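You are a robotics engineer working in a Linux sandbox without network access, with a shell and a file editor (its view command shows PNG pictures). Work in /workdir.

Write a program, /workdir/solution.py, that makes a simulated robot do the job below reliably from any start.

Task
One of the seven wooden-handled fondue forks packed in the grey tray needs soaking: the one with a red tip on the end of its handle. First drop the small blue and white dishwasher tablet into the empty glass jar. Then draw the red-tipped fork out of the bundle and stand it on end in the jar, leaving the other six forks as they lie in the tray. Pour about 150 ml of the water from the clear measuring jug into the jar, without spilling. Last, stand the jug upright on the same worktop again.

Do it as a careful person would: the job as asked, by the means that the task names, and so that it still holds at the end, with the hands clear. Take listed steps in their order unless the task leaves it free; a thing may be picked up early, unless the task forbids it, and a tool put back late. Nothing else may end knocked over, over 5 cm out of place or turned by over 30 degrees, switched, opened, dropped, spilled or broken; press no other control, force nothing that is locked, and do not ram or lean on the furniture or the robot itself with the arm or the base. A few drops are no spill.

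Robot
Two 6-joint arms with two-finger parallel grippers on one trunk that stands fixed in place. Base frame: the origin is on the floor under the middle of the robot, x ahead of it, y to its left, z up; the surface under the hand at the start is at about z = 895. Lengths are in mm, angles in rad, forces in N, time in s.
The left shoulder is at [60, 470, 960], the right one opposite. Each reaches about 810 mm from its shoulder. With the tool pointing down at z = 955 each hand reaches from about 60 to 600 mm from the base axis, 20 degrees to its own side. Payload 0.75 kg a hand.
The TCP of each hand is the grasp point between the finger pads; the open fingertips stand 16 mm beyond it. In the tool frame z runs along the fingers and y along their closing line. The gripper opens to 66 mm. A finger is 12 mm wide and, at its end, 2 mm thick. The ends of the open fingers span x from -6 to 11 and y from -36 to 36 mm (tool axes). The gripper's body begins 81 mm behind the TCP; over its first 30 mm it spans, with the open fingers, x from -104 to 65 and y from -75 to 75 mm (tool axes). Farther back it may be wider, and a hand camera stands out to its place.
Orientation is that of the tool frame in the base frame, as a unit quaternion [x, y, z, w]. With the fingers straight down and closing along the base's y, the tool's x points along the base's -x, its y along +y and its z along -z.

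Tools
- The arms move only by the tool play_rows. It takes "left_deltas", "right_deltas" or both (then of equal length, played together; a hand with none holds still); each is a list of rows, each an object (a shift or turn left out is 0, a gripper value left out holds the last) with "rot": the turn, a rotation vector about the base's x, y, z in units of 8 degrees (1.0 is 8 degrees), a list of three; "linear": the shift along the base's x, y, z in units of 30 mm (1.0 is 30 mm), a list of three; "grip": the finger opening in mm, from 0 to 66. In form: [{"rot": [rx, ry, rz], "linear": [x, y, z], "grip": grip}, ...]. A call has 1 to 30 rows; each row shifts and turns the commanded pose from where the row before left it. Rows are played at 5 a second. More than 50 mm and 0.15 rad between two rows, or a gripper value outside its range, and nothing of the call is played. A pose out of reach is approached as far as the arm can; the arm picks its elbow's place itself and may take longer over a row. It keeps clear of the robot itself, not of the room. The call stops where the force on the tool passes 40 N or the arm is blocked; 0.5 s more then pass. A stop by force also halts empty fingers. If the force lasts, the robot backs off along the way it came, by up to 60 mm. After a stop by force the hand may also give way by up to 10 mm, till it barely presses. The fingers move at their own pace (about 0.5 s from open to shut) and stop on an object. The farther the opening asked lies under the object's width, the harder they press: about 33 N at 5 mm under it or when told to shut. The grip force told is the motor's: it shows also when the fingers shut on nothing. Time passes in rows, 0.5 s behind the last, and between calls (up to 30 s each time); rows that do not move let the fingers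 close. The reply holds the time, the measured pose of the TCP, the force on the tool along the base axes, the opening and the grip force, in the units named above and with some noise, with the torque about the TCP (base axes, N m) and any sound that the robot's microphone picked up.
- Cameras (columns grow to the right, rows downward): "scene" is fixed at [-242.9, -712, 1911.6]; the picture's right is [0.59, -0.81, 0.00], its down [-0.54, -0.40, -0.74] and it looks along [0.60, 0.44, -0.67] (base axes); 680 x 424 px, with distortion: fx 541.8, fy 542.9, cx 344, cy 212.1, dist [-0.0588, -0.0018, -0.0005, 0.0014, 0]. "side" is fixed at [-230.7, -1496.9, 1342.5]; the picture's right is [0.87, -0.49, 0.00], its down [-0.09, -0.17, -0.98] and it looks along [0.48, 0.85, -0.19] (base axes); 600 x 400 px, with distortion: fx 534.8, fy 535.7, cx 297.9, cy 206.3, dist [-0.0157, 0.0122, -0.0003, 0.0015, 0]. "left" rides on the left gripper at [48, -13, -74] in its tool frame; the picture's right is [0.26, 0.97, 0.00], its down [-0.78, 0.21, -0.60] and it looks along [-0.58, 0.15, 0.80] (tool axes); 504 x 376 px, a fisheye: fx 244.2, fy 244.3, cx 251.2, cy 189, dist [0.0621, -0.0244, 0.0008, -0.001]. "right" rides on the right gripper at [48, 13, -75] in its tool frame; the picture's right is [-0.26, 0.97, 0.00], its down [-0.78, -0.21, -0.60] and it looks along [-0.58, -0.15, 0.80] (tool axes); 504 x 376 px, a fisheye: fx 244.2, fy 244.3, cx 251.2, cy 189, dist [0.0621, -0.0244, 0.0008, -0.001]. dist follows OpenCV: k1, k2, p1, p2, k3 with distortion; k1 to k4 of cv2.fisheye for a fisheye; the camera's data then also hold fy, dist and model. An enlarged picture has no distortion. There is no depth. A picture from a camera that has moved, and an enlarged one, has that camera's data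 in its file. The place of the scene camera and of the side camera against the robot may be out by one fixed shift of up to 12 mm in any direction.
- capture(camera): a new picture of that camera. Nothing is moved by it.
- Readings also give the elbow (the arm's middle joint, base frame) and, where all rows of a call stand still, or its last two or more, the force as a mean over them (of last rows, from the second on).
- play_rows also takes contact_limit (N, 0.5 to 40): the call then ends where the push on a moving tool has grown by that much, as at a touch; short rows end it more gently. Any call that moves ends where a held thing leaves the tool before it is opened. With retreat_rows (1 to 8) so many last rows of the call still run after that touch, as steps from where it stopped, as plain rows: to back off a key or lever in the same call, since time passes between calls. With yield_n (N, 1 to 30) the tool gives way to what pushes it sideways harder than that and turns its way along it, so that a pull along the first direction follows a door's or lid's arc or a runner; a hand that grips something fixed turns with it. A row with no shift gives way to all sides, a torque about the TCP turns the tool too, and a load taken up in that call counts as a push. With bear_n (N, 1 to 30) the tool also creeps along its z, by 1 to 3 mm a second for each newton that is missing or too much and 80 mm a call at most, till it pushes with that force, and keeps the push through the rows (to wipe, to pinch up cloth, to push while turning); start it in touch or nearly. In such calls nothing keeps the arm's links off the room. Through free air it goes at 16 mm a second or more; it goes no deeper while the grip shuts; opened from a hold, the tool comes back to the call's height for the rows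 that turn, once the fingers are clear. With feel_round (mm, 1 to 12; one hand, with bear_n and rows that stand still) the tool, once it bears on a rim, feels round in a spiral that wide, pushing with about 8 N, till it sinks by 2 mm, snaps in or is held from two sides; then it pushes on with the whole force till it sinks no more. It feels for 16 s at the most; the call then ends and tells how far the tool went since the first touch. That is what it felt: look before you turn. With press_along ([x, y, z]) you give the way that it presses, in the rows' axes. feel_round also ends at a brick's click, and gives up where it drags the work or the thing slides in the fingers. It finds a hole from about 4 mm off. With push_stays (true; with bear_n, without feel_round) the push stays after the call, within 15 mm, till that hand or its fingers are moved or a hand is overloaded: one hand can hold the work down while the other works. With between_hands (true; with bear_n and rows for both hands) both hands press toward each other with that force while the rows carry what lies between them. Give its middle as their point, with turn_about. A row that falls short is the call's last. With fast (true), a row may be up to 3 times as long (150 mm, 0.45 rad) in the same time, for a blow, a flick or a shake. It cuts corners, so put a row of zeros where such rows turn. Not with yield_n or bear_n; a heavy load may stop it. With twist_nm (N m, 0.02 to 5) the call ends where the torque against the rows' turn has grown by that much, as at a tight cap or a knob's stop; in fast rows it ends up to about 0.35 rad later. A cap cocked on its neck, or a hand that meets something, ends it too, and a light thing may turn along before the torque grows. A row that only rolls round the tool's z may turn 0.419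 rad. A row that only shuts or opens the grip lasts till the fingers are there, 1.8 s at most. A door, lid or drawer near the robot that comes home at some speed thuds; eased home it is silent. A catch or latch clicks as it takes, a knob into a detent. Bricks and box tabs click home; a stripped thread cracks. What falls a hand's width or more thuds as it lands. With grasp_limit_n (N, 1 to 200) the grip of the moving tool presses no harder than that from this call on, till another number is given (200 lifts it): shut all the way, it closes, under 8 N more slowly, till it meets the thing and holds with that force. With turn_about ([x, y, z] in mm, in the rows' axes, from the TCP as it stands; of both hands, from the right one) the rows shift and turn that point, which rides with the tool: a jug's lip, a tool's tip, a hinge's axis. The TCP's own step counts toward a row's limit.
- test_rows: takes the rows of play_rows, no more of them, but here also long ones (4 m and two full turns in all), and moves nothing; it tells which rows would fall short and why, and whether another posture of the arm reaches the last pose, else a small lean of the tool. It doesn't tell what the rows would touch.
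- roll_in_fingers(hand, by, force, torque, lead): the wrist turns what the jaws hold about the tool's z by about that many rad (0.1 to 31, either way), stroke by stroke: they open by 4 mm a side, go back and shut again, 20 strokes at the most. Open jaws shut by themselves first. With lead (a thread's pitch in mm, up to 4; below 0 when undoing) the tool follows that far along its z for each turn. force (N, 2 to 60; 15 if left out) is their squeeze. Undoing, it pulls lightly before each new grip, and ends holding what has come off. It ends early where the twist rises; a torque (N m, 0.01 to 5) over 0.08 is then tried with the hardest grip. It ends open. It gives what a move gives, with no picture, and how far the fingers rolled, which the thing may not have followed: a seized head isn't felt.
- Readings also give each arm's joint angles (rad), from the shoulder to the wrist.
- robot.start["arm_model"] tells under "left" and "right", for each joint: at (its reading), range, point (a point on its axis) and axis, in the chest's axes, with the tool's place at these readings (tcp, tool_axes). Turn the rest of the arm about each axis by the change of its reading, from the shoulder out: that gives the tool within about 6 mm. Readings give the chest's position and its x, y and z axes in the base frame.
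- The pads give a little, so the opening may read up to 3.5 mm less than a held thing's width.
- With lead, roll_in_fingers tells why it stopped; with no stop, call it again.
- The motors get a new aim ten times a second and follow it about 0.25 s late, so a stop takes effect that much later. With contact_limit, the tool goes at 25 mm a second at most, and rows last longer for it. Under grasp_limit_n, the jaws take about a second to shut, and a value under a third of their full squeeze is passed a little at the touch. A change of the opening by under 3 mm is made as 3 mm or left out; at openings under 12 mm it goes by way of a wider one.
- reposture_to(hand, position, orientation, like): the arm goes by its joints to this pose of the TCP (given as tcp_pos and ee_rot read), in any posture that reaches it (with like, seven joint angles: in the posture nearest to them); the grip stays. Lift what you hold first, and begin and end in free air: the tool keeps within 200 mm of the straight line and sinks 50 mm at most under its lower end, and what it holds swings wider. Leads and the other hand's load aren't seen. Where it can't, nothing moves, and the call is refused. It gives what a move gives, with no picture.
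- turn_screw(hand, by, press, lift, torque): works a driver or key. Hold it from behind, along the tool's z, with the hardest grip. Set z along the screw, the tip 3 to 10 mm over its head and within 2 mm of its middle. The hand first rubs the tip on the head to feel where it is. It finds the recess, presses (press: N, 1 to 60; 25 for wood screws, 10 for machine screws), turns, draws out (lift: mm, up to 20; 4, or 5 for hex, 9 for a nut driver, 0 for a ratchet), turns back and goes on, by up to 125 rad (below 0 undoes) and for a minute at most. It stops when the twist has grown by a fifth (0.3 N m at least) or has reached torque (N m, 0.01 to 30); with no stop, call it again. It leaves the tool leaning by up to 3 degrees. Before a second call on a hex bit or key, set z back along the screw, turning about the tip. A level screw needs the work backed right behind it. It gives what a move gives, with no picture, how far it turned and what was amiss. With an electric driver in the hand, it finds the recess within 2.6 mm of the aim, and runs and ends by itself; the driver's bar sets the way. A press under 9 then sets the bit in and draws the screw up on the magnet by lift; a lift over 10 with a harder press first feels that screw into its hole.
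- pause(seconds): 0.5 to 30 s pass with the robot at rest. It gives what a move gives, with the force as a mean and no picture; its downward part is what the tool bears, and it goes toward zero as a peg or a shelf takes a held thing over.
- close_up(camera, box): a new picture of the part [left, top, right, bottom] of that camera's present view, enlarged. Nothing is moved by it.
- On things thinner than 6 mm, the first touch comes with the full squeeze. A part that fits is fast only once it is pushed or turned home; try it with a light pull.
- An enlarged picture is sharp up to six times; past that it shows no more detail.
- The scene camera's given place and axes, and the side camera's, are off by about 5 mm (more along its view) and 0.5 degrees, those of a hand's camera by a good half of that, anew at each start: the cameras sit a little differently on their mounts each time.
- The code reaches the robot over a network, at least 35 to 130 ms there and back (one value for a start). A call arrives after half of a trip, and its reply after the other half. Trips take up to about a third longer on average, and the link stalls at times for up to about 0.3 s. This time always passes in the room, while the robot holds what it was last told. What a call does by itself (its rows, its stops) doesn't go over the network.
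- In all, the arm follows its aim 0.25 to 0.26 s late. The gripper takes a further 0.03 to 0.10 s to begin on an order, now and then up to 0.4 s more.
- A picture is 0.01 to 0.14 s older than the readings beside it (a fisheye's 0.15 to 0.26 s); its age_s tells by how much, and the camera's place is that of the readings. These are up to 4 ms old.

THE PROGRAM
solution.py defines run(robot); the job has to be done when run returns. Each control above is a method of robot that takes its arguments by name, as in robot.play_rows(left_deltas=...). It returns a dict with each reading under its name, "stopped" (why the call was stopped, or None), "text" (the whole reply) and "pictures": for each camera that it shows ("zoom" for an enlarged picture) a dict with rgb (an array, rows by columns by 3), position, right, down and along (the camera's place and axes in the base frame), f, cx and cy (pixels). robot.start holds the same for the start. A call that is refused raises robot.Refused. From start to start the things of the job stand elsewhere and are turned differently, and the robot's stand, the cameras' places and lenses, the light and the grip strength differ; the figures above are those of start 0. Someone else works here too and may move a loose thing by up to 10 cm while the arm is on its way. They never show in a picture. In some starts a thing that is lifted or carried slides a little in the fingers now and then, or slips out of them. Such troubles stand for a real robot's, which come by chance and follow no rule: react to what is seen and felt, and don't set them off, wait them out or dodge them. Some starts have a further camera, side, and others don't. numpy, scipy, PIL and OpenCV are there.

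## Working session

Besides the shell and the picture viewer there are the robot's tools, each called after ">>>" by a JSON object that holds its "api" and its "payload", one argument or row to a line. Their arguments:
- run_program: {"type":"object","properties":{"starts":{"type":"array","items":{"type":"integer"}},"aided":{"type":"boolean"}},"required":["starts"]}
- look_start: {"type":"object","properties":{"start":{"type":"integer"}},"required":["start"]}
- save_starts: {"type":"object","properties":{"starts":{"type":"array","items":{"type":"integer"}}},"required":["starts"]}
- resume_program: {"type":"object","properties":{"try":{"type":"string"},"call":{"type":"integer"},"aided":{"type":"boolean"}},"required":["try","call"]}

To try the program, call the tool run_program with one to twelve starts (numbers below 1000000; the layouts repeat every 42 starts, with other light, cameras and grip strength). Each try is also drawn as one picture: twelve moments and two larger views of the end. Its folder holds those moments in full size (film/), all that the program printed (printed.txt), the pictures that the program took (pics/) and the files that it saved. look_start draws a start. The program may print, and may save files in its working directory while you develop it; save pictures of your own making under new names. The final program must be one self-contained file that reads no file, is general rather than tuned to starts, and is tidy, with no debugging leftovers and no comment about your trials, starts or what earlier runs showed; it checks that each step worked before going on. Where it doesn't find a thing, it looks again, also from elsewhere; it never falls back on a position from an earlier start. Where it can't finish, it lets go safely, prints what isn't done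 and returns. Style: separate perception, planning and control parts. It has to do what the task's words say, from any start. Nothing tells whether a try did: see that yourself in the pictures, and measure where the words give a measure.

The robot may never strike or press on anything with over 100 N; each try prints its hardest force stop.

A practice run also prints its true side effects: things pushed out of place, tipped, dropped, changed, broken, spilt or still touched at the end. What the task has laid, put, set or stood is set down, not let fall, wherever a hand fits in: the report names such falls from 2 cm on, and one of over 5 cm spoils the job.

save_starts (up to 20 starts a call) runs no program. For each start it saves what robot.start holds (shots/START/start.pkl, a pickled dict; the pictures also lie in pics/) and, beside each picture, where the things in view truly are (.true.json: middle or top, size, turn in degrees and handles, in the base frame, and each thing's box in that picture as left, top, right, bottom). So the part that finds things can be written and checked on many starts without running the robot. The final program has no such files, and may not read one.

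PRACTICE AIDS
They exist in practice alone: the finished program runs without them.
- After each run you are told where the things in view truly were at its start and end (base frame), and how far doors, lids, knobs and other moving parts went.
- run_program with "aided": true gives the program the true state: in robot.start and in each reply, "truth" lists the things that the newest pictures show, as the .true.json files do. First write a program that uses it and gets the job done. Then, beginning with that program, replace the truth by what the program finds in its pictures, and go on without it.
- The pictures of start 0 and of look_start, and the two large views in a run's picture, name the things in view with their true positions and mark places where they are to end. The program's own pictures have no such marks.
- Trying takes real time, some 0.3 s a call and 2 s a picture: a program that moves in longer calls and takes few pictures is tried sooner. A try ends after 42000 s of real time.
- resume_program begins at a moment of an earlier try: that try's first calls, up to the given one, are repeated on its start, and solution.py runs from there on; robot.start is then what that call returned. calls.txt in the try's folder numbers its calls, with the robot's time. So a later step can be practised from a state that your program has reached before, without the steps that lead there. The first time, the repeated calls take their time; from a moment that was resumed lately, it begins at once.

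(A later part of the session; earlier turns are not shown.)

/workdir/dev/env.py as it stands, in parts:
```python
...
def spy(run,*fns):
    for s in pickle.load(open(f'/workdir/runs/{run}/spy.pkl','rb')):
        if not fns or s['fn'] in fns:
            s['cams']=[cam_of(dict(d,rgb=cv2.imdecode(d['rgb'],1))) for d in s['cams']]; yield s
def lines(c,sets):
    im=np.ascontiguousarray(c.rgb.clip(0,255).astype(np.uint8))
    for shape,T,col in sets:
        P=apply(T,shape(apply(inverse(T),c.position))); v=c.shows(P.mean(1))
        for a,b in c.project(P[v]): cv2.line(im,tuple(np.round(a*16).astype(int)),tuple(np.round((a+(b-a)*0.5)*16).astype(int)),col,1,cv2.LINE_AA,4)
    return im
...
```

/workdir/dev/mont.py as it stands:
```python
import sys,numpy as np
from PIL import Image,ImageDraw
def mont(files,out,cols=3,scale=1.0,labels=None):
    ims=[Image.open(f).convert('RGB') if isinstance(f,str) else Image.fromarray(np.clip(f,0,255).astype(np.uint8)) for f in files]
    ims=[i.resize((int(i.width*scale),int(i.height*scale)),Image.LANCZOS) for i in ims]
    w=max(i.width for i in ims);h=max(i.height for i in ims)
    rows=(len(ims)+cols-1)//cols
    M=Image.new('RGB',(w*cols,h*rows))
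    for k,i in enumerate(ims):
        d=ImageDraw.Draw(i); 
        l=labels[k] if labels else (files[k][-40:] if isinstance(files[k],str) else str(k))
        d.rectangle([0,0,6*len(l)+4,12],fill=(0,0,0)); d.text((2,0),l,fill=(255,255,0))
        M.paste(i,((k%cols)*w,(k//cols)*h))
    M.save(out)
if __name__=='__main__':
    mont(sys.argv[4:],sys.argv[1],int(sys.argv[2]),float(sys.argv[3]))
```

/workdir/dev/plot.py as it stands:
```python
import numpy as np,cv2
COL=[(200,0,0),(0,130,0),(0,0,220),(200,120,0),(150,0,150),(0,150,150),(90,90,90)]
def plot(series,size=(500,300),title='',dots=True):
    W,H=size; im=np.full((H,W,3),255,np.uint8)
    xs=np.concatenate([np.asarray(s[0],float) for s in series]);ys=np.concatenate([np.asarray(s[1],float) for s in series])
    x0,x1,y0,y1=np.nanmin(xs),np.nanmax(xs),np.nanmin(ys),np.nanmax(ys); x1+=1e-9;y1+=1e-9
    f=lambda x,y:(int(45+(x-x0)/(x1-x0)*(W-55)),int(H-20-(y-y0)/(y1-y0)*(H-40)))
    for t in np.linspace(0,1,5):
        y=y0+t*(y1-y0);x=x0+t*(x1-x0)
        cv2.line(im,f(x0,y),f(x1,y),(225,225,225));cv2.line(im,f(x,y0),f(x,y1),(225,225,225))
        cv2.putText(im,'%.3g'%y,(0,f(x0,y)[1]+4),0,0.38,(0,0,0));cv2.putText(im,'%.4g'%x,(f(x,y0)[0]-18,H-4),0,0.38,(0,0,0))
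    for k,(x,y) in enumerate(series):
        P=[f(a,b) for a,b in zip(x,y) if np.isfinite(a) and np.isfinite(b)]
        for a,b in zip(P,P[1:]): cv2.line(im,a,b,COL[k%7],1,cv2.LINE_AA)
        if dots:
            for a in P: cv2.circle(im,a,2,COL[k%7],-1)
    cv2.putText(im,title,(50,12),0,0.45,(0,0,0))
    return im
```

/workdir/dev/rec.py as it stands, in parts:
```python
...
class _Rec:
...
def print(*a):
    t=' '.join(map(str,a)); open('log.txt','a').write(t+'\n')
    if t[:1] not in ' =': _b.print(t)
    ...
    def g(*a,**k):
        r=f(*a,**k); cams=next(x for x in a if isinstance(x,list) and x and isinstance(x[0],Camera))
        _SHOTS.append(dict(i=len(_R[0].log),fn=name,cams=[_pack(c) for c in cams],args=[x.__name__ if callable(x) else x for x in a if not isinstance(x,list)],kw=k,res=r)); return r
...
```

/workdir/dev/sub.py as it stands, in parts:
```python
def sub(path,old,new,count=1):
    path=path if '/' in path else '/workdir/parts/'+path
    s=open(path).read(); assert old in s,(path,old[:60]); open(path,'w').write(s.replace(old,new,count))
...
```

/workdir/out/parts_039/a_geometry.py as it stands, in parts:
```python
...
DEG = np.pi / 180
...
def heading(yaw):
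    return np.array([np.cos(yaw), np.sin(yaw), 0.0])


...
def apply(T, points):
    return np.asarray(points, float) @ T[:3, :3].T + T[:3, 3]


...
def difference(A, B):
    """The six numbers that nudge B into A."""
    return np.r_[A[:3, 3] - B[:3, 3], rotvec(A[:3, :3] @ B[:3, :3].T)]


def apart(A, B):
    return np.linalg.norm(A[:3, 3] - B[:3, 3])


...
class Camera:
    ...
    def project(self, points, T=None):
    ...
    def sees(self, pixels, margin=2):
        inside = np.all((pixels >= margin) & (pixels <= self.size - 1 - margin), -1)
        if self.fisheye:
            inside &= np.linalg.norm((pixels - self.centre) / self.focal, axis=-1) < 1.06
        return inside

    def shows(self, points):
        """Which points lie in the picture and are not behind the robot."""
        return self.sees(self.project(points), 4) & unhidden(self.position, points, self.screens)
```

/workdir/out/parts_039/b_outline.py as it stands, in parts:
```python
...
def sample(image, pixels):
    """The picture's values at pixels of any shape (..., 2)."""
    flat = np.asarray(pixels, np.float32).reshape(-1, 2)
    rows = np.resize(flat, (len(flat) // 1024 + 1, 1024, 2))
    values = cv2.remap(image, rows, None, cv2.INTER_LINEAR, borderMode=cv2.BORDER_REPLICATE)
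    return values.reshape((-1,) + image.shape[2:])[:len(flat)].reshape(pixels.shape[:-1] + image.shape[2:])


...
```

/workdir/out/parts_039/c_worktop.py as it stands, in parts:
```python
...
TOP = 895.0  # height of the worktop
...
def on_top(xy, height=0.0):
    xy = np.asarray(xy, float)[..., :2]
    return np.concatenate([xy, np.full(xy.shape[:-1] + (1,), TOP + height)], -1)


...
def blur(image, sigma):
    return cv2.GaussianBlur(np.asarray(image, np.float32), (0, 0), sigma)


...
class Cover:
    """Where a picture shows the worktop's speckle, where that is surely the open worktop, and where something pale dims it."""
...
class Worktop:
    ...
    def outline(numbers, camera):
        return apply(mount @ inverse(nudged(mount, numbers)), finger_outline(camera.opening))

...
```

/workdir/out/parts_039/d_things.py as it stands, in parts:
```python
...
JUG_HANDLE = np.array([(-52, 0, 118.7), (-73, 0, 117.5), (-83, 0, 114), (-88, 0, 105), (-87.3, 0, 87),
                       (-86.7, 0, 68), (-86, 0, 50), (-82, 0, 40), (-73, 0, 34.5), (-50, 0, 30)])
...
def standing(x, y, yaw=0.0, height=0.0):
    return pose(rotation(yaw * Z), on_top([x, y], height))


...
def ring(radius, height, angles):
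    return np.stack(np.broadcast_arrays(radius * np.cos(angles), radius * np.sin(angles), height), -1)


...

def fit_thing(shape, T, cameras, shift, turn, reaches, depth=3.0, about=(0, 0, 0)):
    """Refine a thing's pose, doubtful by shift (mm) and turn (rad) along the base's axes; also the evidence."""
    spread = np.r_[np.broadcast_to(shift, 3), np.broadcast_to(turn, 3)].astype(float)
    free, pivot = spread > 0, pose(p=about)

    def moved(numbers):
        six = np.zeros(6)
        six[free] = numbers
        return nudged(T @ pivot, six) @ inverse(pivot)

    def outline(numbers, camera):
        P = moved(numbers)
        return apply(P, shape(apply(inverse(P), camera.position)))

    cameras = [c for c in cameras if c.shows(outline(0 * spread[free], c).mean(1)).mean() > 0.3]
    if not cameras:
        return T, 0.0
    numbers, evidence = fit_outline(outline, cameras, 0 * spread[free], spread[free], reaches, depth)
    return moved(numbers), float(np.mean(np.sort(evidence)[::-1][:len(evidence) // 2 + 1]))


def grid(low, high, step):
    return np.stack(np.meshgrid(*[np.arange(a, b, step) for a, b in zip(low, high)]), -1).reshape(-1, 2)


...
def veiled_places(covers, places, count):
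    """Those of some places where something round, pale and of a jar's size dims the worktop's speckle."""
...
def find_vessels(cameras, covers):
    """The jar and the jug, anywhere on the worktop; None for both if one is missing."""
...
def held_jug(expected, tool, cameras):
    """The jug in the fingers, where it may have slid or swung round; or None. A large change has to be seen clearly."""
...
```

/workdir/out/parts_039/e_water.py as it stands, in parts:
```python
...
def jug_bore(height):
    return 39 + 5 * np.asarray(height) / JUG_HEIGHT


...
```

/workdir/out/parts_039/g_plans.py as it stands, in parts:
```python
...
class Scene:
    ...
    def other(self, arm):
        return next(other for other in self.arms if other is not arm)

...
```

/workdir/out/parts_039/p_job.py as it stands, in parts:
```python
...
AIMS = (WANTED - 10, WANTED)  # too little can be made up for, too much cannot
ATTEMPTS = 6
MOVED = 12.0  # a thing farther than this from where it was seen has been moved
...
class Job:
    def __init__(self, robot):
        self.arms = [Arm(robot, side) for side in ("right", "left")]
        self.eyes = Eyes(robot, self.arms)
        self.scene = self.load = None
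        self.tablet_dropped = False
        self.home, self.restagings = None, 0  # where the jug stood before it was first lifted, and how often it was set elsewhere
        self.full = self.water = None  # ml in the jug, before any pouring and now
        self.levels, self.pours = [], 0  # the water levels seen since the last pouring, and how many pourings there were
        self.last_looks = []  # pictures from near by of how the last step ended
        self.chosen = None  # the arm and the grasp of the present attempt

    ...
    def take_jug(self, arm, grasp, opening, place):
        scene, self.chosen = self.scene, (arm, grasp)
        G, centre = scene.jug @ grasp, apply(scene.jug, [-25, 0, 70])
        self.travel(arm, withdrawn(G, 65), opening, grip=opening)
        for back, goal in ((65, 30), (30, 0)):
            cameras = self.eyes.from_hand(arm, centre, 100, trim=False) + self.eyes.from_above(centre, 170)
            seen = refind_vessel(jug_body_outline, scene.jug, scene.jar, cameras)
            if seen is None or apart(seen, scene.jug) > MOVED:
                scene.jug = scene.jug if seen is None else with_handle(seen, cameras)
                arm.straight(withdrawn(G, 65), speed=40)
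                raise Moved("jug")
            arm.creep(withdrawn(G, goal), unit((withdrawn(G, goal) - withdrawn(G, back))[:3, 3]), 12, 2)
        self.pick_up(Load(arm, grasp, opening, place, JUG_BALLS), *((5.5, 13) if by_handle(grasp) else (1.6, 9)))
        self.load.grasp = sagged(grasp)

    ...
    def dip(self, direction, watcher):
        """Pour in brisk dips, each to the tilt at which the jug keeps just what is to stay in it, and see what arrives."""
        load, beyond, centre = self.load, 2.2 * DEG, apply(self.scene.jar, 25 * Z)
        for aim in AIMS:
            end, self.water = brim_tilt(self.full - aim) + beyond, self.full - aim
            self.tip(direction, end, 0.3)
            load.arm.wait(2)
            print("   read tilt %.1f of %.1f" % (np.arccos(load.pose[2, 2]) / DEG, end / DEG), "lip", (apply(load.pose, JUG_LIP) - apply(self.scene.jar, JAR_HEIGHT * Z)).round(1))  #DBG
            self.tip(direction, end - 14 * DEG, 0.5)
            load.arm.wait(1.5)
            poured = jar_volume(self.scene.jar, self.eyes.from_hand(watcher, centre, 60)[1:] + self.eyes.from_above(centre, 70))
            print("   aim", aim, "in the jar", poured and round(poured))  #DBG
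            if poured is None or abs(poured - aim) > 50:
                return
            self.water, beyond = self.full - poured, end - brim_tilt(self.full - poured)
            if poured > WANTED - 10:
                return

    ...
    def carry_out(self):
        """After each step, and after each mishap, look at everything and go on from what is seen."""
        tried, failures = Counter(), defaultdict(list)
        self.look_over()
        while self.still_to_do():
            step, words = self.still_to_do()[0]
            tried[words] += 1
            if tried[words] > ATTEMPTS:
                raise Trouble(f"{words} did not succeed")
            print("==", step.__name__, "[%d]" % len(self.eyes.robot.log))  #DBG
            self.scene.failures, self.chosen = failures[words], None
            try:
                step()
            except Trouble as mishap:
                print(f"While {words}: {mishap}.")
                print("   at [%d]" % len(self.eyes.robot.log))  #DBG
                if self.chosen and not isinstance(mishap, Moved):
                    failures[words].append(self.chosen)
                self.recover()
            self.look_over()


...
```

View /workdir/out/m.png

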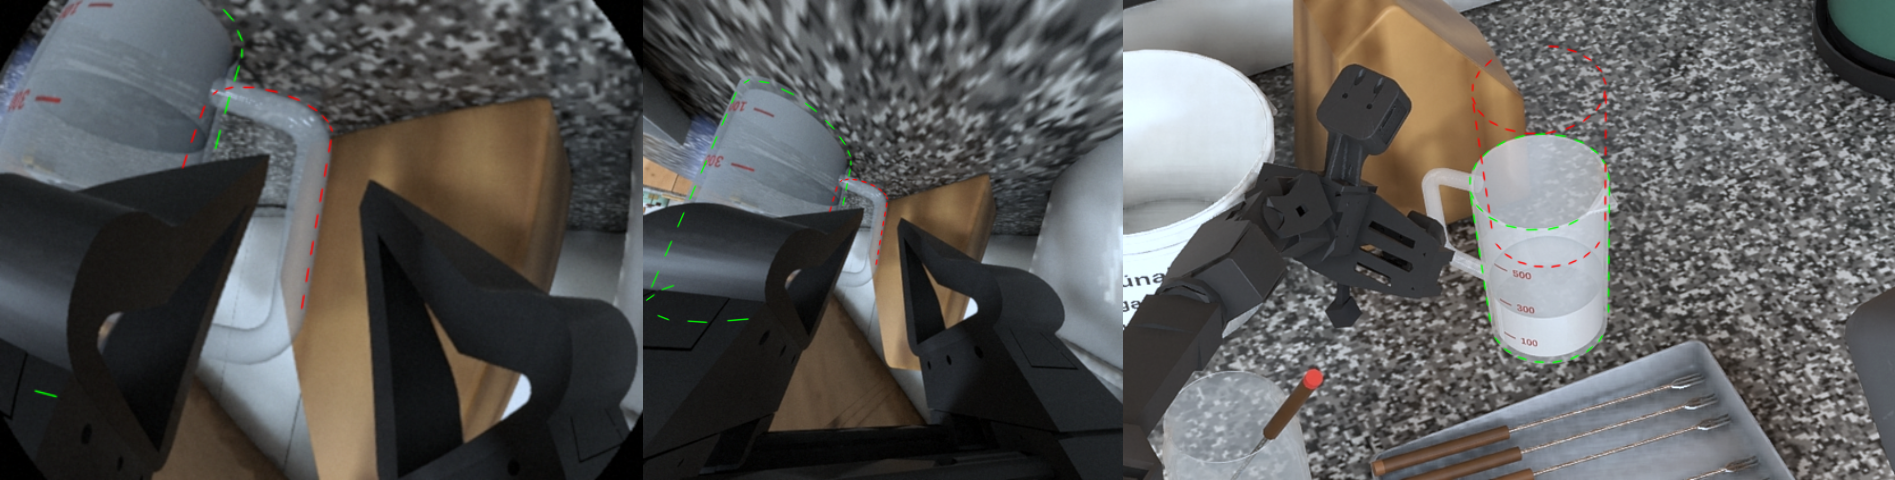

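```bash
cd /workdir && export OMP_NUM_THREADS=1 && cat > dev/t_refind.py <<'EOF'
exec(open('/workdir/dev/env.py').read())
_fo=fit_outline; LAST=[]
def fit_outline(outline,cameras,*a):
    n,e=_fo(outline,cameras,*a); LAST[:]=[e,np.array([c.shows(outline(n,c).mean(1)).mean() for c in cameras])]; return n,e
R=[]
for run in sorted(os.listdir('runs')):
  if run[:3] in sys.argv[1:] and os.path.exists(f'runs/{run}/spy.pkl'):
    for s in spy(run,'refind_vessel'):
        shape=globals()[s['args'][0]]; last,other=s['args'][1:3]; cams=s['cams']
        places=last[:2,3]+grid([-126,-126],[127,127],6); places=places[np.linalg.norm(places-other[:2,3],axis=1)>80]
        rng=np.random.default_rng(s['i'])
        P=[last[:2,3]]+veiled_places(map(Cover,cams),places,3)+[last[:2,3]+r*heading(rng.uniform(0,7))[:2] for r in (35,60,90)]
        F=[]
        for xy in P:
            LAST[:]=[np.zeros(1),np.ones(1)]; T,e=fit_thing(shape,standing(*xy),cams,(8,8,0),0,(16,6,3)); F.append((T[:2,3]-last[:2,3],*LAST))
        R.append((run,s['i'],s['args'][0],F))
pickle.dump(R,open('out/refind_%s.pkl'%sys.argv[1],'wb'))
EOF
(python3 dev/t_refind.py 039 032 & python3 dev/t_refind.py 035 034 033; wait); ls -la out/refind_*
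```

```text
-rw-r--r-- 1 agent agent 65566 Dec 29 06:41 out/refind_035.pkl
-rw-r--r-- 1 agent agent 64589 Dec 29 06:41 out/refind_039.pkl
```

```bash
cd /workdir && export OMP_NUM_THREADS=1 && cat > dev/t_refind2.py <<'EOF'
import pickle,numpy as np,glob
np.set_printoptions(suppress=True,linewidth=170,precision=2)
R=sum([pickle.load(open(f,'rb')) for f in sorted(glob.glob('out/refind_*.pkl'))],[])
def old(e,s): return np.mean(np.sort(e)[::-1][:len(e)//2+1])
def top(p):
    def f(e,s):
        o=np.argsort(-e); w=s[o]**p; q=w.sum()*(len(e)//2+1)/len(e); u=np.diff(np.minimum(np.r_[0,np.cumsum(w)],q)); return u@e[o]/max(q,1e-9)
    return f
def mean(p): return lambda e,s:(s**p)@e/max((s**p).sum(),1e-9)
def shrunk(p,k): return lambda e,s:((s**p)@e+k*0.6)/((s**p).sum()+k)
for name,f in dict(old=old,top2=top(2),top4=top(4),mean2=mean(2),mean4=mean(4),sh=shrunk(2,.2),sh4=shrunk(4,.1)).items():
  for kind in ('jar_outline','jug_body_outline'):
    A=[]
    for run,i,k,F in R:
        if k!=kind: continue
        t=f(*F[0][1:]); fl=[f(*x[1:]) for x in F[1:] if np.linalg.norm(x[0]-F[0][0])>20]
        A.append((t,max(fl,default=0),i))
    A=np.array(A); print(name,kind[:3],len(A),'true low',np.sort(A[:,0])[:8],'false high',np.sort(A[:,1])[::-1][:8],'margin',np.sort(A[:,0]-A[:,1])[:5])
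f=mean(2)
for run,i,k,F in R:
    t=f(*F[0][1:]); b=max([x for x in F[1:] if np.linalg.norm(x[0]-F[0][0])>20],key=lambda x:f(*x[1:]))
    if t-f(*b[1:])<0.2: print(run,i,k[:3],*F[0],'|',*b)
EOF
python3 dev/t_refind2.py
```

```text
old jar 76 true low [0.94 1.01 1.04 1.04 1.05 1.05 1.06 1.06] false high [1.   0.97 0.93 0.91 0.9  0.9  0.9  0.9 ] margin [0.07 0.11 0.12 0.15 0.16]
old jug 52 true low [0.88 0.92 0.96 0.96 0.96 0.98 0.98 0.99] false high [1.33 1.32 1.3  1.29 1.27 1.27 1.27 1.26] margin [-0.3  -0.27 -0.25 -0.25 -0.24]
top2 jar 76 true low [0.94 0.99 1.   1.01 1.01 1.04 1.04 1.05] false high [0.95 0.93 0.91 0.91 0.9  0.9  0.88 0.88] margin [0.09 0.11 0.13 0.13 0.14]
top2 jug 52 true low [0.87 0.9  0.93 0.96 0.98 1.04 1.04 1.1 ] false high [0.95 0.93 0.91 0.91 0.9  0.9  0.89 0.88] margin [0.06 0.08 0.14 0.19 0.23]
top4 jar 76 true low [0.94 0.95 0.98 0.99 1.01 1.01 1.01 1.02] false high [0.96 0.95 0.92 0.9  0.89 0.88 0.88 0.87] margin [0.1  0.11 0.13 0.15 0.16]
top4 jug 52 true low [0.78 0.84 0.9  0.94 0.95 0.96 0.97 1.04] false high [0.9  0.89 0.89 0.88 0.87 0.87 0.87 0.87] margin [0.01 0.03 0.07 0.11 0.18]
mean2 jar 76 true low [0.94 0.96 0.97 0.99 0.99 0.99 1.   1.01] false high [0.9  0.88 0.88 0.86 0.85 0.84 0.84 0.83] margin [0.09 0.14 0.16 0.19 0.19]
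mean2 jug 52 true low [0.77 0.87 0.9  0.92 0.92 0.93 0.95 0.95] false high [0.87 0.85 0.84 0.82 0.81 0.81 0.81 0.79] margin [0.04 0.06 0.18 0.2  0.21]
mean4 jar 76 true low [0.93 0.94 0.95 0.96 0.97 0.97 0.98 0.99] false high [0.92 0.9  0.89 0.88 0.88 0.85 0.85 0.85] margin [0.07 0.13 0.16 0.16 0.17]
mean4 jug 52 true low [0.71 0.78 0.89 0.9  0.91 0.91 0.91 0.94] false high [0.89 0.87 0.85 0.85 0.84 0.84 0.84 0.84] margin [-0.02  0.06  0.07  0.13  0.14]
sh jar 76 true low [0.91 0.92 0.94 0.95 0.95 0.97 0.97 0.97] false high [0.85 0.85 0.83 0.82 0.82 0.82 0.82 0.81] margin [0.12 0.14 0.14 0.18 0.19]
sh jug 52 true low [0.74 0.84 0.86 0.86 0.86 0.86 0.88 0.9 ] false high [0.81 0.8  0.79 0.78 0.78 0.78 0.77 0.76] margin [0.03 0.07 0.15 0.17 0.18]
sh4 jar 76 true low [0.91 0.92 0.94 0.94 0.95 0.96 0.96 0.97] false high [0.9  0.87 0.87 0.84 0.84 0.84 0.83 0.83] margin [0.11 0.14 0.16 0.19 0.19]
sh4 jug 52 true low [0.69 0.74 0.77 0.83 0.83 0.85 0.87 0.9 ] false high [0.83 0.83 0.83 0.82 0.82 0.82 0.82 0.81] margin [-0.03  0.03  0.07  0.1   0.11]
034_start1107 102 jar [0.01 1.01] [0.93 0.95] [1. 1.] | [ 86.66 -45.21] [0.76 0.91] [0.9  0.55]
035_start1056 206 jug [ 5.92 -9.18] [0.93 0.79 0.99] [0.64 0.64 0.64] | [65.86 67.75] [0.62 0.55 0.76] [0.38 0.38 1.  ]
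035_start1059 130 jar [-0.51 -1.65] [0.99 0.85 1.34] [1.   1.   0.83] | [-149.99  -93.77] [0.83] [0.52]
035_start1059 279 jug [ 6.6  -5.21] [1.03 0.89 0.56] [0.55 0.55 0.74] | [  37.03 -115.28] [0.73] [1.]
035_start1063 59 jar [ 0.26 -2.51] [0.99 0.97 1.09] [0.93 0.93 0.36] | [126.09 118.59] [1.08 0.86 0.67] [0.76 0.57 1.  ]
035_start1063 325 jar [-0.02 -0.17] [1.05 1.06 1.02] [1.   1.   0.62] | [124.27 118.07] [0.95 0.85 0.42] [1.   0.4  0.45]
032_start1055 60 jar [-0.18  0.53] [1.   0.86 1.24] [0.9  0.9  0.62] | [-116.14 -118.25] [0.8] [0.4]
039_start1066 190 jug [ 5.8  -2.56] [0.78 0.86 0.9 ] [0.48 0.64 1.  ] | [59.97 62.75] [0.44 0.36 0.8 ] [0.38 0.52 1.  ]
039_start1066 198 jug [ 5.59 -0.66] [0.88 0.95] [0.67 0.93] | [ 41.06 110.47] [0.87] [0.88]
039_start1152 341 jar [ 0.18 -0.79] [0.97 0.91 1.13] [1.   1.   0.67] | [-84.39 -29.77] [0.88 0.88] [0.79 0.45]
```

```bash
cd /workdir && export OMP_NUM_THREADS=1 && python3 - <<'EOF'
import pickle,numpy as np,glob
np.set_printoptions(suppress=True,linewidth=170,precision=1)
R=sum([pickle.load(open(f,'rb')) for f in sorted(glob.glob('out/refind_*.pkl'))],[])
for kind in ('jar_outline','jug_body_outline'):
    A=sorted([(np.linalg.norm(F[0][0]),run,i) for run,i,k,F in R if k==kind],reverse=True); print(np.array([a[0] for a in A])[:24],A[:4])
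EOF
python3 - <<'EOF'
exec(open('/workdir/dev/env.py').read())
import PIL.Image
rows=[]
for run,i in (('035_start1056',206),('039_start1066',190)):
    s=[s for s in spy(run,'refind_vessel') if s['i']==i][0]; last=s['args'][1]
    rows.append(np.hstack([cv2.resize(lines(c,[(jug_body_outline,last,(0,255,0)),(jug_body_outline,s['res'],(255,0,0))]),(round(420*c.size[0]/c.size[1]),420)) for c in s['cams']]))
w=max(r.shape[1] for r in rows)
PIL.Image.fromarray(np.vstack([np.pad(r,((0,0),(0,w-r.shape[1]),(0,0))) for r in rows])).save('out/m.png')
EOF
```

```text
[6.4 6.4 5.7 4.5 3.1 2.7 2.5 2.3 1.9 1.9 1.8 1.7 1.7 1.7 1.7 1.6 1.5 1.5 1.5 1.5 1.4 1.4 1.4 1.3] [(np.float64(6.4131762217832184), '039_start1064', 59), (np.float64(6.376801921279114), '039_start1069', 159), (np.float64(5.731503430574664), '039_start1064', 317), (np.float64(4.519529542648373), '035_start1063', 51)]
[10.9 10.6 10.   9.3  9.2  8.7  8.5  8.4  6.3  5.6  3.2  2.1  1.8  1.6  1.6  1.5  1.5  1.3  1.2  1.1  1.1  1.1  1.   1. ] [(np.float64(10.925754921517878), '035_start1056', 206), (np.float64(10.638075863126572), '035_start1063', 281), (np.float64(9.97359158488162), '035_start1063', 273), (np.float64(9.282115895954073), '039_start1070', 275)]
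```

View /workdir/out/m.png

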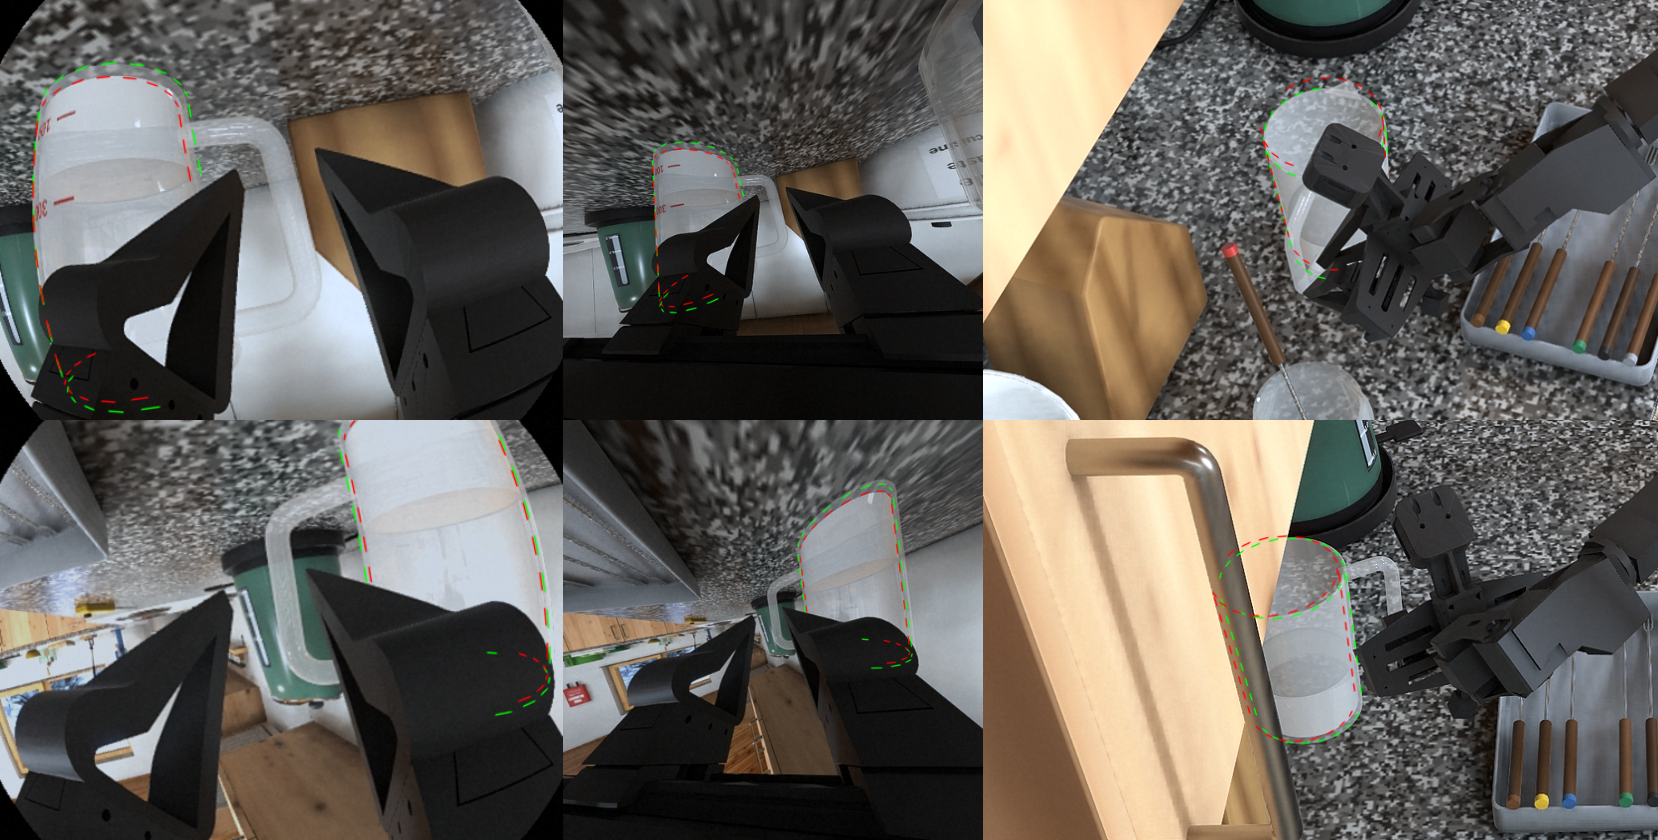

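```bash
cd /workdir && export OMP_NUM_THREADS=1 && python3 - <<'EOF'
exec(open('/workdir/dev/sub.py').read())
sub('d_things.py','''    cameras = [c for c in cameras if c.shows(outline(0 * spread[free], c).mean(1)).mean() > 0.3]
    if not cameras:
        return T, 0.0
    numbers, evidence = fit_outline(outline, cameras, 0 * spread[free], spread[free], reaches, depth)
    return moved(numbers), float(np.mean(np.sort(evidence)[::-1][:len(evidence) // 2 + 1]))
''','''    def shown(numbers, camera):
        return camera.shows(outline(numbers, camera).mean(1)).mean()

    cameras = [camera for camera in cameras if shown(0 * spread[free], camera) > 0.3]
    if not cameras:
        return T, 0.0
    numbers, evidence = fit_outline(outline, cameras, 0 * spread[free], spread[free], reaches, depth)
    return moved(numbers), better_half(evidence, np.array([shown(numbers, camera) ** 2 + 1e-6 for camera in cameras]))
''')
sub('d_things.py','''def fit_thing(shape''','''def better_half(values, weights):
    """The weighted mean of the better half of some values; a thing may be hidden in the other pictures."""
    order, quota = np.argsort(-values), weights.sum() * (len(values) // 2 + 1) / len(values)
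    return float(np.diff(np.minimum(np.r_[0, np.cumsum(weights[order])], quota)) @ values[order] / quota)


def fit_thing(shape''')
sub('p_job.py','''            if seen is None or apart(seen, scene.jug) > MOVED:
                scene.jug = scene.jug''','''            if (seen is None or apart(seen, scene.jug) > MOVED) and all(apart(scene.jug, T) > 5 for T in self.doubted):
                self.doubted.append(scene.jug)
                scene.jug = scene.jug''')
sub('p_job.py','''        self.full = self.water = None''','''        self.doubted = []  # where a glance has missed the jug; if a whole look finds it there again, that holds
        self.full = self.water = None''')
sub('p_job.py','if self.chosen and not isinstance(mishap, Moved):','if self.chosen and (tried[words] > 1 or not isinstance(mishap, Moved)):')
sub('p_job.py','ATTEMPTS = 6','ATTEMPTS = 8')
EOF
cat > /tmp/t.py <<'EOF'
exec(open('/workdir/dev/env.py').read())
import io,contextlib,re
for run in sys.argv[1:]:
    old=[l.split()[1] for l in open(f'runs/{run}/log.txt') if l.startswith('      held')]
    out=[]
    for s,o in zip(spy(run,'held_jug'),old):
        b=io.StringIO()
        with contextlib.redirect_stdout(b): T=held_jug(*s['args'],s['cams'])
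        d=None if T is None or s['res'] is None else difference(T,s['res'])
        out.append('%s>%s%s'%(o,b.getvalue().split()[1],'' if d is not None and np.abs(d[:3]).max()<0.5 else ' DIFF %s'%(None if d is None else (d*[1,1,1,57,57,57]).round())))
    s=next(spy(run,'find_vessels')); r=find_vessels(s['cams'],[Cover(c) for c in s['cams']])
    print(run,out,[round(apart(a,b),2) for a,b in zip(r,s['res'])])
EOF
(python3 /tmp/t.py $(cd runs; ls -d 039*) > /tmp/a.txt & python3 /tmp/t.py $(cd runs; ls -d 035*) > /tmp/b.txt; wait); cat /tmp/a.txt /tmp/b.txt; grep -E "==|refind|found|down" runs/039_start1064/log.txt
```

```text
039_start1064 ['1.43>1.42', '1.21>1.25', '1.34>1.25', '1.15>1.24', '1.28>1.27', '1.33>1.33', '1.35>1.27'] [np.float64(0.01), np.float64(0.01)]
039_start1066 ['0.91>0.94', '1.32>1.31', '1.41>1.4', '1.41>1.41', '1.39>1.39', '1.31>1.31'] [np.float64(0.0), np.float64(0.01)]
039_start1067 ['0.93>0.98', '1.22>1.22', '1.19>1.22', '1.2>1.23', '1.22>1.24', '1.25>1.24'] [np.float64(0.0), np.float64(0.01)]
039_start1069 ['0.89>1.0'] [np.float64(0.01), np.float64(0.0)]
039_start1070 ['1.28>1.34', '0.92>0.88', '1.32>1.32', '1.27>1.18', '1.23>1.15', '1.19>1.15', '1.41>1.39'] [np.float64(0.01), np.float64(0.0)]
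039_start1152 ['1.19>1.28', '1.24>1.23', '1.4>1.41', '1.39>1.26', '1.18>1.13', '1.16>1.11', '1.32>1.33'] [np.float64(0.01), np.float64(0.0)]
035_start1052 ['0.52>0.53 DIFF None', '1.15>1.24', '1.4>1.39', '1.33>1.34', '1.34>1.35', '1.3>1.31', '1.41>1.4'] [np.float64(0.01), np.float64(0.0)]
035_start1054 ['1.21>1.41', '1.05>1.16 DIFF [-1.  1.  1.  0.  0.  1.]', '1.19>1.18', '1.07>1.14', '1.06>1.07', '1.03>1.01', '1.17>1.18'] [np.float64(0.0), np.float64(0.0)]
035_start1056 ['0.86>0.82 DIFF None', '1.2>1.21', '1.22>1.21', '1.12>1.11', '1.12>1.12', '1.35>1.38'] [np.float64(0.0), np.float64(0.02)]
035_start1059 ['0.75>0.78 DIFF None', '1.33>1.34', '1.41>1.38', '1.34>1.31', '1.17>1.24 DIFF [ 1. -8.  0. -3. -0.  2.]', '1.27>1.28'] [np.float64(0.0), np.float64(0.0)]
035_start1063 ['0.9>1.0', '1.1>1.02', '1.27>1.28', '1.33>1.31', '1.22>1.24', '1.18>1.27', '1.29>1.32'] [np.float64(0.0), np.float64(0.01)]
035_start1068 ['1.17>1.18 DIFF [ 1.  3.  1.  1. -1.  0.]', '1.26>1.35', '1.15>1.16', '1.32>1.31', '1.33>1.31', '1.24>1.25', '1.25>1.25', '1.33>1.32'] [np.float64(0.01), np.float64(0.01)]
   found [[298.0, 173.0], [321.0, -34.0], [487.0, 9.0], [522.0, -178.0]] -92 in jar False False water 218
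== drop_tablet [25]
      refind 1.18 [-0.7, 0.5]
      refind 1.21 [4.8, 4.1]
   found [None, [321.0, -33.0], [487.0, 9.0], [522.0, -178.0]] -92 in jar True False water 218
== stand_fork [100]
      refind 1.2 [0.9, -0.9]
   down [-1.1  0.8  0.5] prongs [-20.4  23.4   9.3]
   found [None, [641.0, -204.0], [484.0, 11.0], [522.0, -178.0]] -92 in jar True True water 218
== fill_jar [190]
      refind 1.4 [0.0, -0.3]
      refind 1.32 [0.3, -0.8]
   put down [342.  32.] 0.0
   found [None, [639.0, -202.0], [484.0, 11.0], [342.0, 33.0]] -60 in jar True True water 218
== fill_jar [261]
      refind 1.32 [-0.1, -0.4]
      refind 1.21 [-0.0, -0.3]
      refind 1.21 [-0.7, 0.6]
      refind 1.08 [-0.9, 5.7]
   put down [342.  32.] 1.4
   found [None, [640.0, -201.0], [484.0, 11.0], [345.0, 25.0]] -52 in jar False True water 73
```

```bash
cd /workdir && export OMP_NUM_THREADS=1 && python3 - <<'EOF'
exec(open('/workdir/dev/env.py').read())
import PIL.Image
run='039_start1152'
row=[cv2.resize(s['cams'][0].rgb.clip(0,255).astype(np.uint8),(450,450)) for s in spy(run,'jar_volume')]
s=list(spy(run,'find_vessels'))[-1]; jug=s['res'][1]; jar=s['res'][0]
ims=[]
for c in s['cams']:
    p=c.project(apply(jug,[0,0,30]))
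    if c.sees(p,30):
        h=c.focal[0]*65/np.linalg.norm(c.position-jug[:3,3])
        M=np.array([[225/h,0,225-p[0]*225/h],[0,225/h,225-p[1]*225/h]]); im=cv2.warpAffine(c.rgb,M,(450,450),flags=cv2.INTER_CUBIC).clip(0,255).astype(np.uint8)
        for z,col in ((15.5,(255,0,0)),(19,(0,255,0))):
            for q in c.project(apply(jug,ring(jug_bore(z),z,np.linspace(0,6.28,13)))): cv2.circle(im,tuple((M@np.r_[q,1]).round().astype(int)),1,col,-1)
        ims.append(im)
row+=ims[:6]; row+=[np.zeros_like(row[0])]*(-len(row)%4)
PIL.Image.fromarray(np.vstack([np.hstack(row[i:i+4]) for i in range(0,len(row),4)])).save('out/m.png')
EOF
```

```text
(no output)
```

View /workdir/out/m.png

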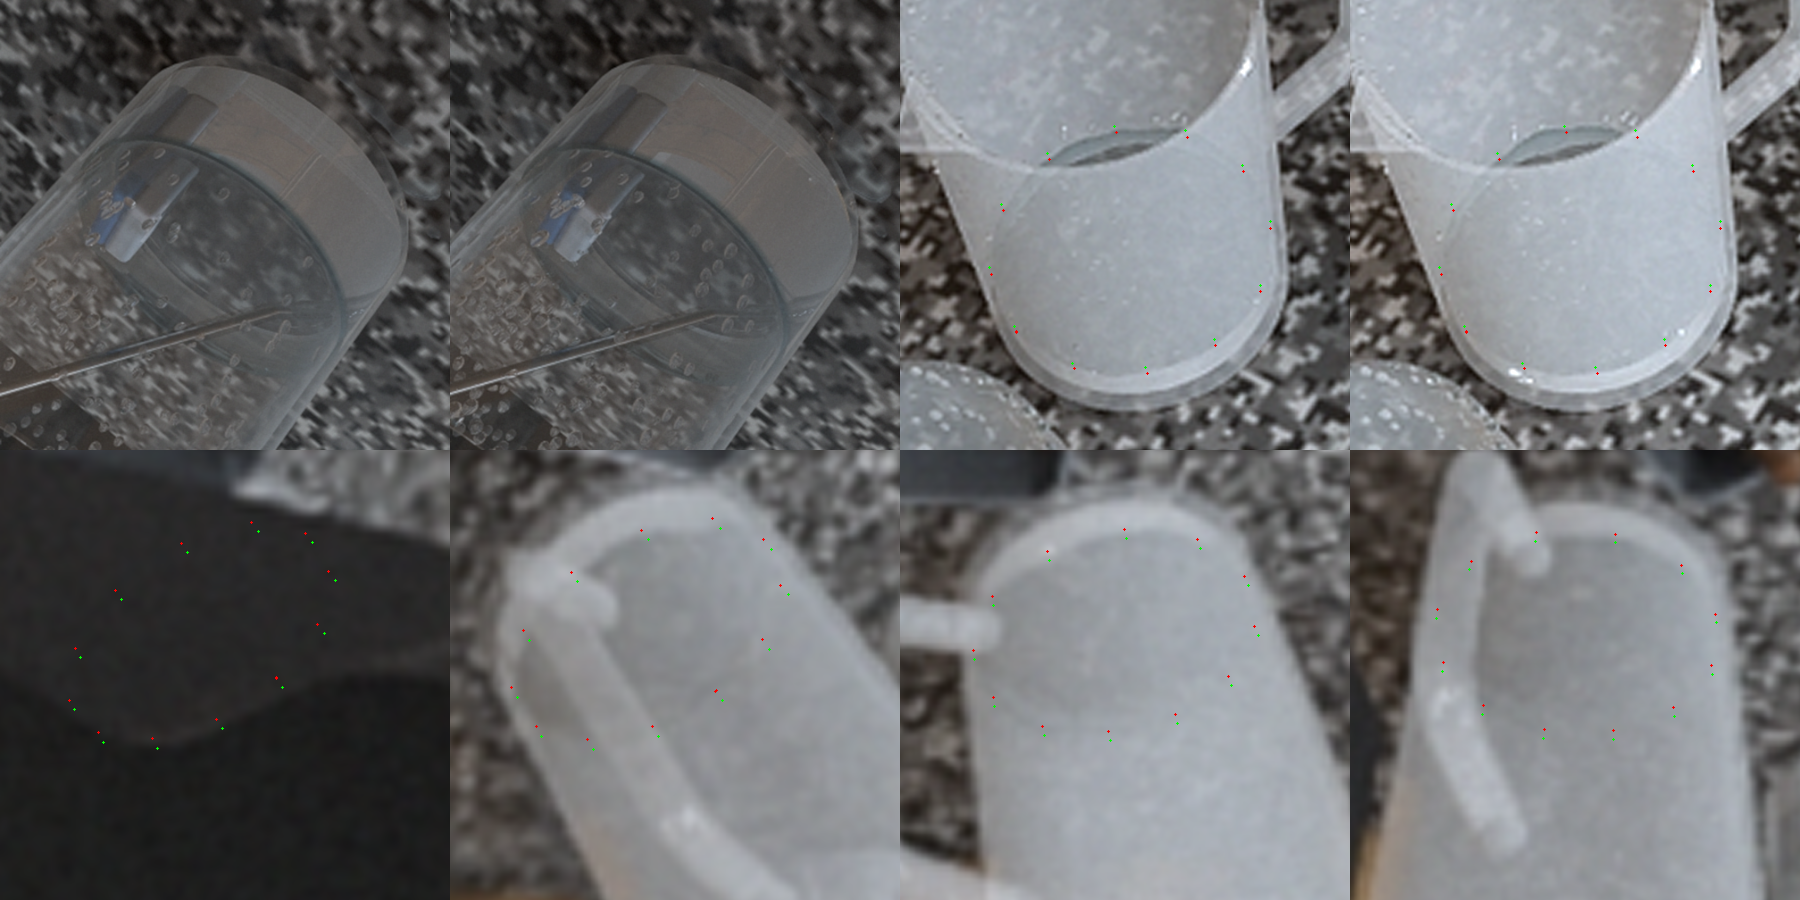

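```bash
cd /workdir && export OMP_NUM_THREADS=1 && cat > dev/t_puddle.py <<'EOF'
exec(open('/workdir/dev/env.py').read())
import PIL.Image
rows=[]
for run in sys.argv[1:]:
    S=list(spy(run,'find_vessels')); jar=S[-1]['res'][0]; g=np.stack(np.meshgrid(np.arange(-130,130,.65),np.arange(-130,130,.65)),-1)
    def ortho(s,k): c=s['cams'][k]; return sample(c.rgb,c.project(on_top(jar[:2,3]+g[...,::-1]*-1)))
    k=int(np.argmax([c.sees(c.project(on_top(jar[:2,3]+g[::20,::20]))).mean()*(not c.fisheye) for c in S[-1]['cams'][:4]]))
    a,b=ortho(S[-2],k),ortho(S[-1],k)
    d=blur(np.abs(blur(a,1)-blur(b,1)).mean(-1),2)
    rows.append(np.vstack([b.clip(0,255),np.dstack([(d*10).clip(0,255)]*3)]).astype(np.uint8))
PIL.Image.fromarray(np.hstack(rows)).save('out/m.png')
EOF
python3 dev/t_puddle.py 039_start1152 039_start1064 039_start1067 036_start1056
```

```text
(no output)
```

View /workdir/out/m.png

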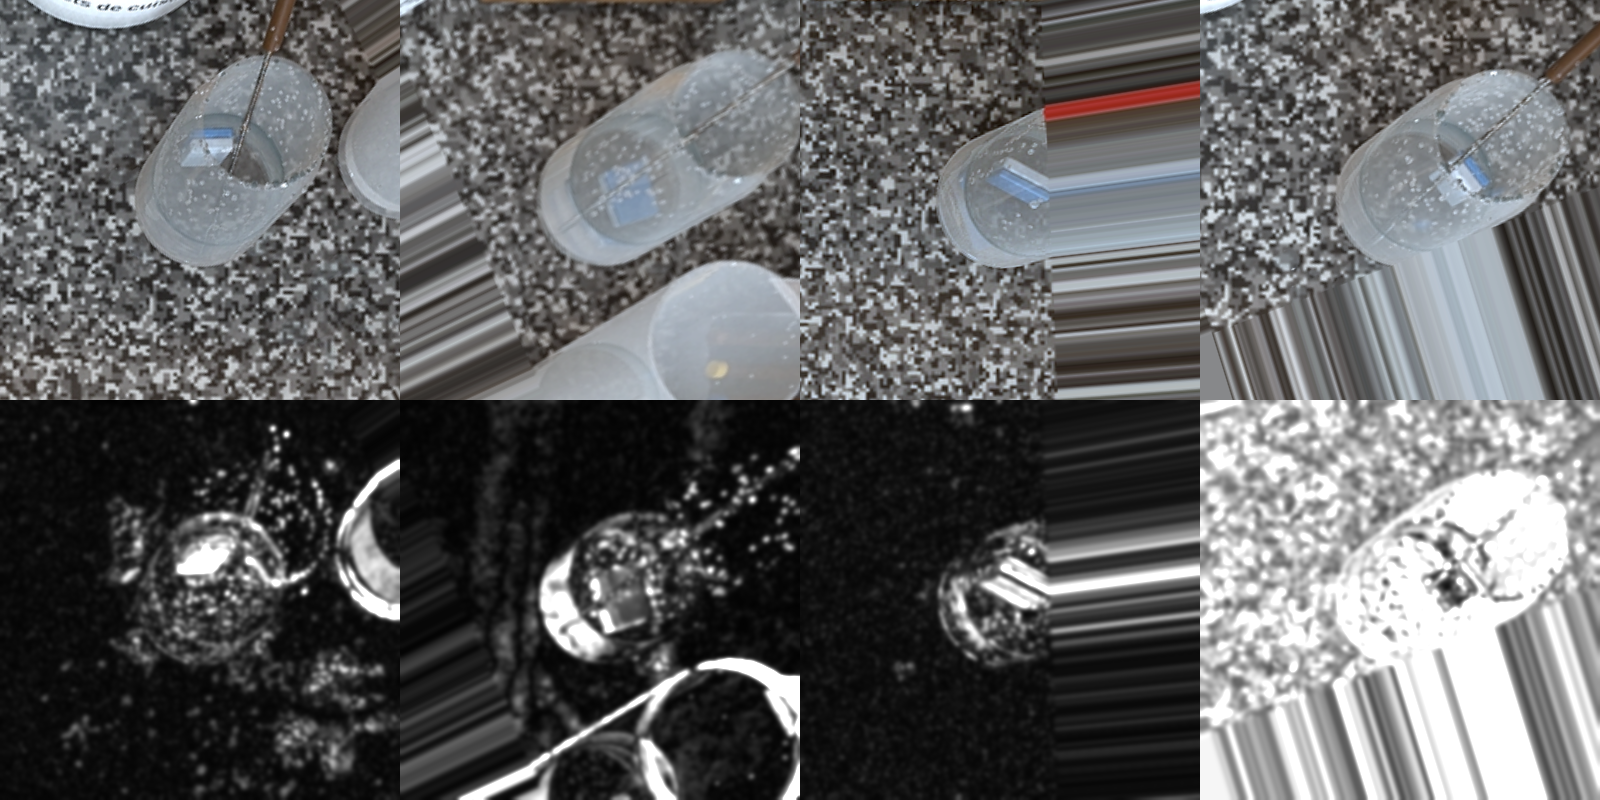

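```bash
cd /workdir && export OMP_NUM_THREADS=1 && cat > dev/t_puddle.py <<'EOF'
exec(open('/workdir/dev/env.py').read())
import PIL.Image,re
rows=[]; N=300
for run in sys.argv[1:]:
    S=list(spy(run,'find_vessels')); A,B=S[-2],S[-1]; jar=B['res'][0]; txt=open(f'runs/{run}/log.txt').read()
    if 'read tilt' not in txt or 'Done' not in txt: continue
    d=float(re.findall(r'   pour .* (-?\d+)\n',txt)[-1])*DEG
    u,v=np.meshgrid(np.arange(N)-190.,np.arange(N)-150.); P=on_top(jar[:2,3]+u[...,None]*heading(d)[:2]-v[...,None]*heading(d+np.pi/2)[:2])
    tot=np.zeros((N,N)); cnt=np.zeros((N,N))
    for a,b in zip(A['cams'],B['cams']):
        if a.fisheye or np.linalg.norm(a.position-A['cams'][0].position)>1: break
        ga,gb=[blur(c.rgb.mean(-1),1.2) for c in (a,b)]
        M=np.eye(3,dtype=np.float32); M[:2,2]=cv2.phaseCorrelate(ga,gb)[0]
        try: M=cv2.findTransformECC(ga,gb,M,cv2.MOTION_HOMOGRAPHY,(3,40,1e-5),None,1)[1]
        except Exception: pass
        gb=cv2.warpPerspective(gb,M,ga.shape[::-1],flags=cv2.INTER_LINEAR|cv2.WARP_INVERSE_MAP,borderMode=cv2.BORDER_REPLICATE)
        df=ga-gb; df=blur(np.abs(df-blur(df,6)),2.5); px=a.project(P); ok=a.sees(px,14); tot+=sample(df,px)*ok; cnt+=ok
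    D=tot/np.maximum(cnt,1); eye=a.position if False else A['cams'][0].position; mask=np.zeros((N,N),np.uint8)
    for T,r,h in ((jar,50,130),(A['res'][1],58,145),(B['res'][1],58,145)):
        pts=np.concatenate([apply(T,ring(r,z,np.linspace(0,6.3,20))) for z in (0,h)]+([apply(T,JUG_HANDLE*[1.15,1,1])] if h>140 else []))
        g=eye+(pts-eye)*((eye[2]-TOP)/(eye[2]-pts[:,2]))[:,None]-jar[:3,3]
        cv2.fillConvexPoly(mask,cv2.convexHull(np.c_[g@heading(d)+190,150-g@heading(d+np.pi/2)].round().astype(np.int32)),1)
    noise=np.median(D[cnt>0]); wet=(D>noise*1.6+1)&(mask==0)
    im=np.dstack([(D*18).clip(0,255)]*3); im[mask>0]=im[mask>0]*[0.3,0.3,0.5]+[0,0,40]; im[cnt==0]=[40,0,0]; im=np.ascontiguousarray(im.astype(np.uint8))
    cv2.circle(im,(190,150),44,(0,255,0),1); cv2.putText(im,'%s %dx %d'%(run.replace('_start',' '),len(re.findall('read tilt',txt)),wet.sum()),(3,14),0,0.5,(255,255,0),1); rows.append(im)
W=6; rows+=[np.zeros_like(rows[0])]*(-len(rows)%W)
PIL.Image.fromarray(np.vstack([np.hstack(rows[i:i+W]) for i in range(0,len(rows),W)])).save('out/m.png')
EOF
python3 dev/t_puddle.py $(cd runs; ls -d 039* 036* 035* 034* 032_start1055)
```

```text
(no output)
```

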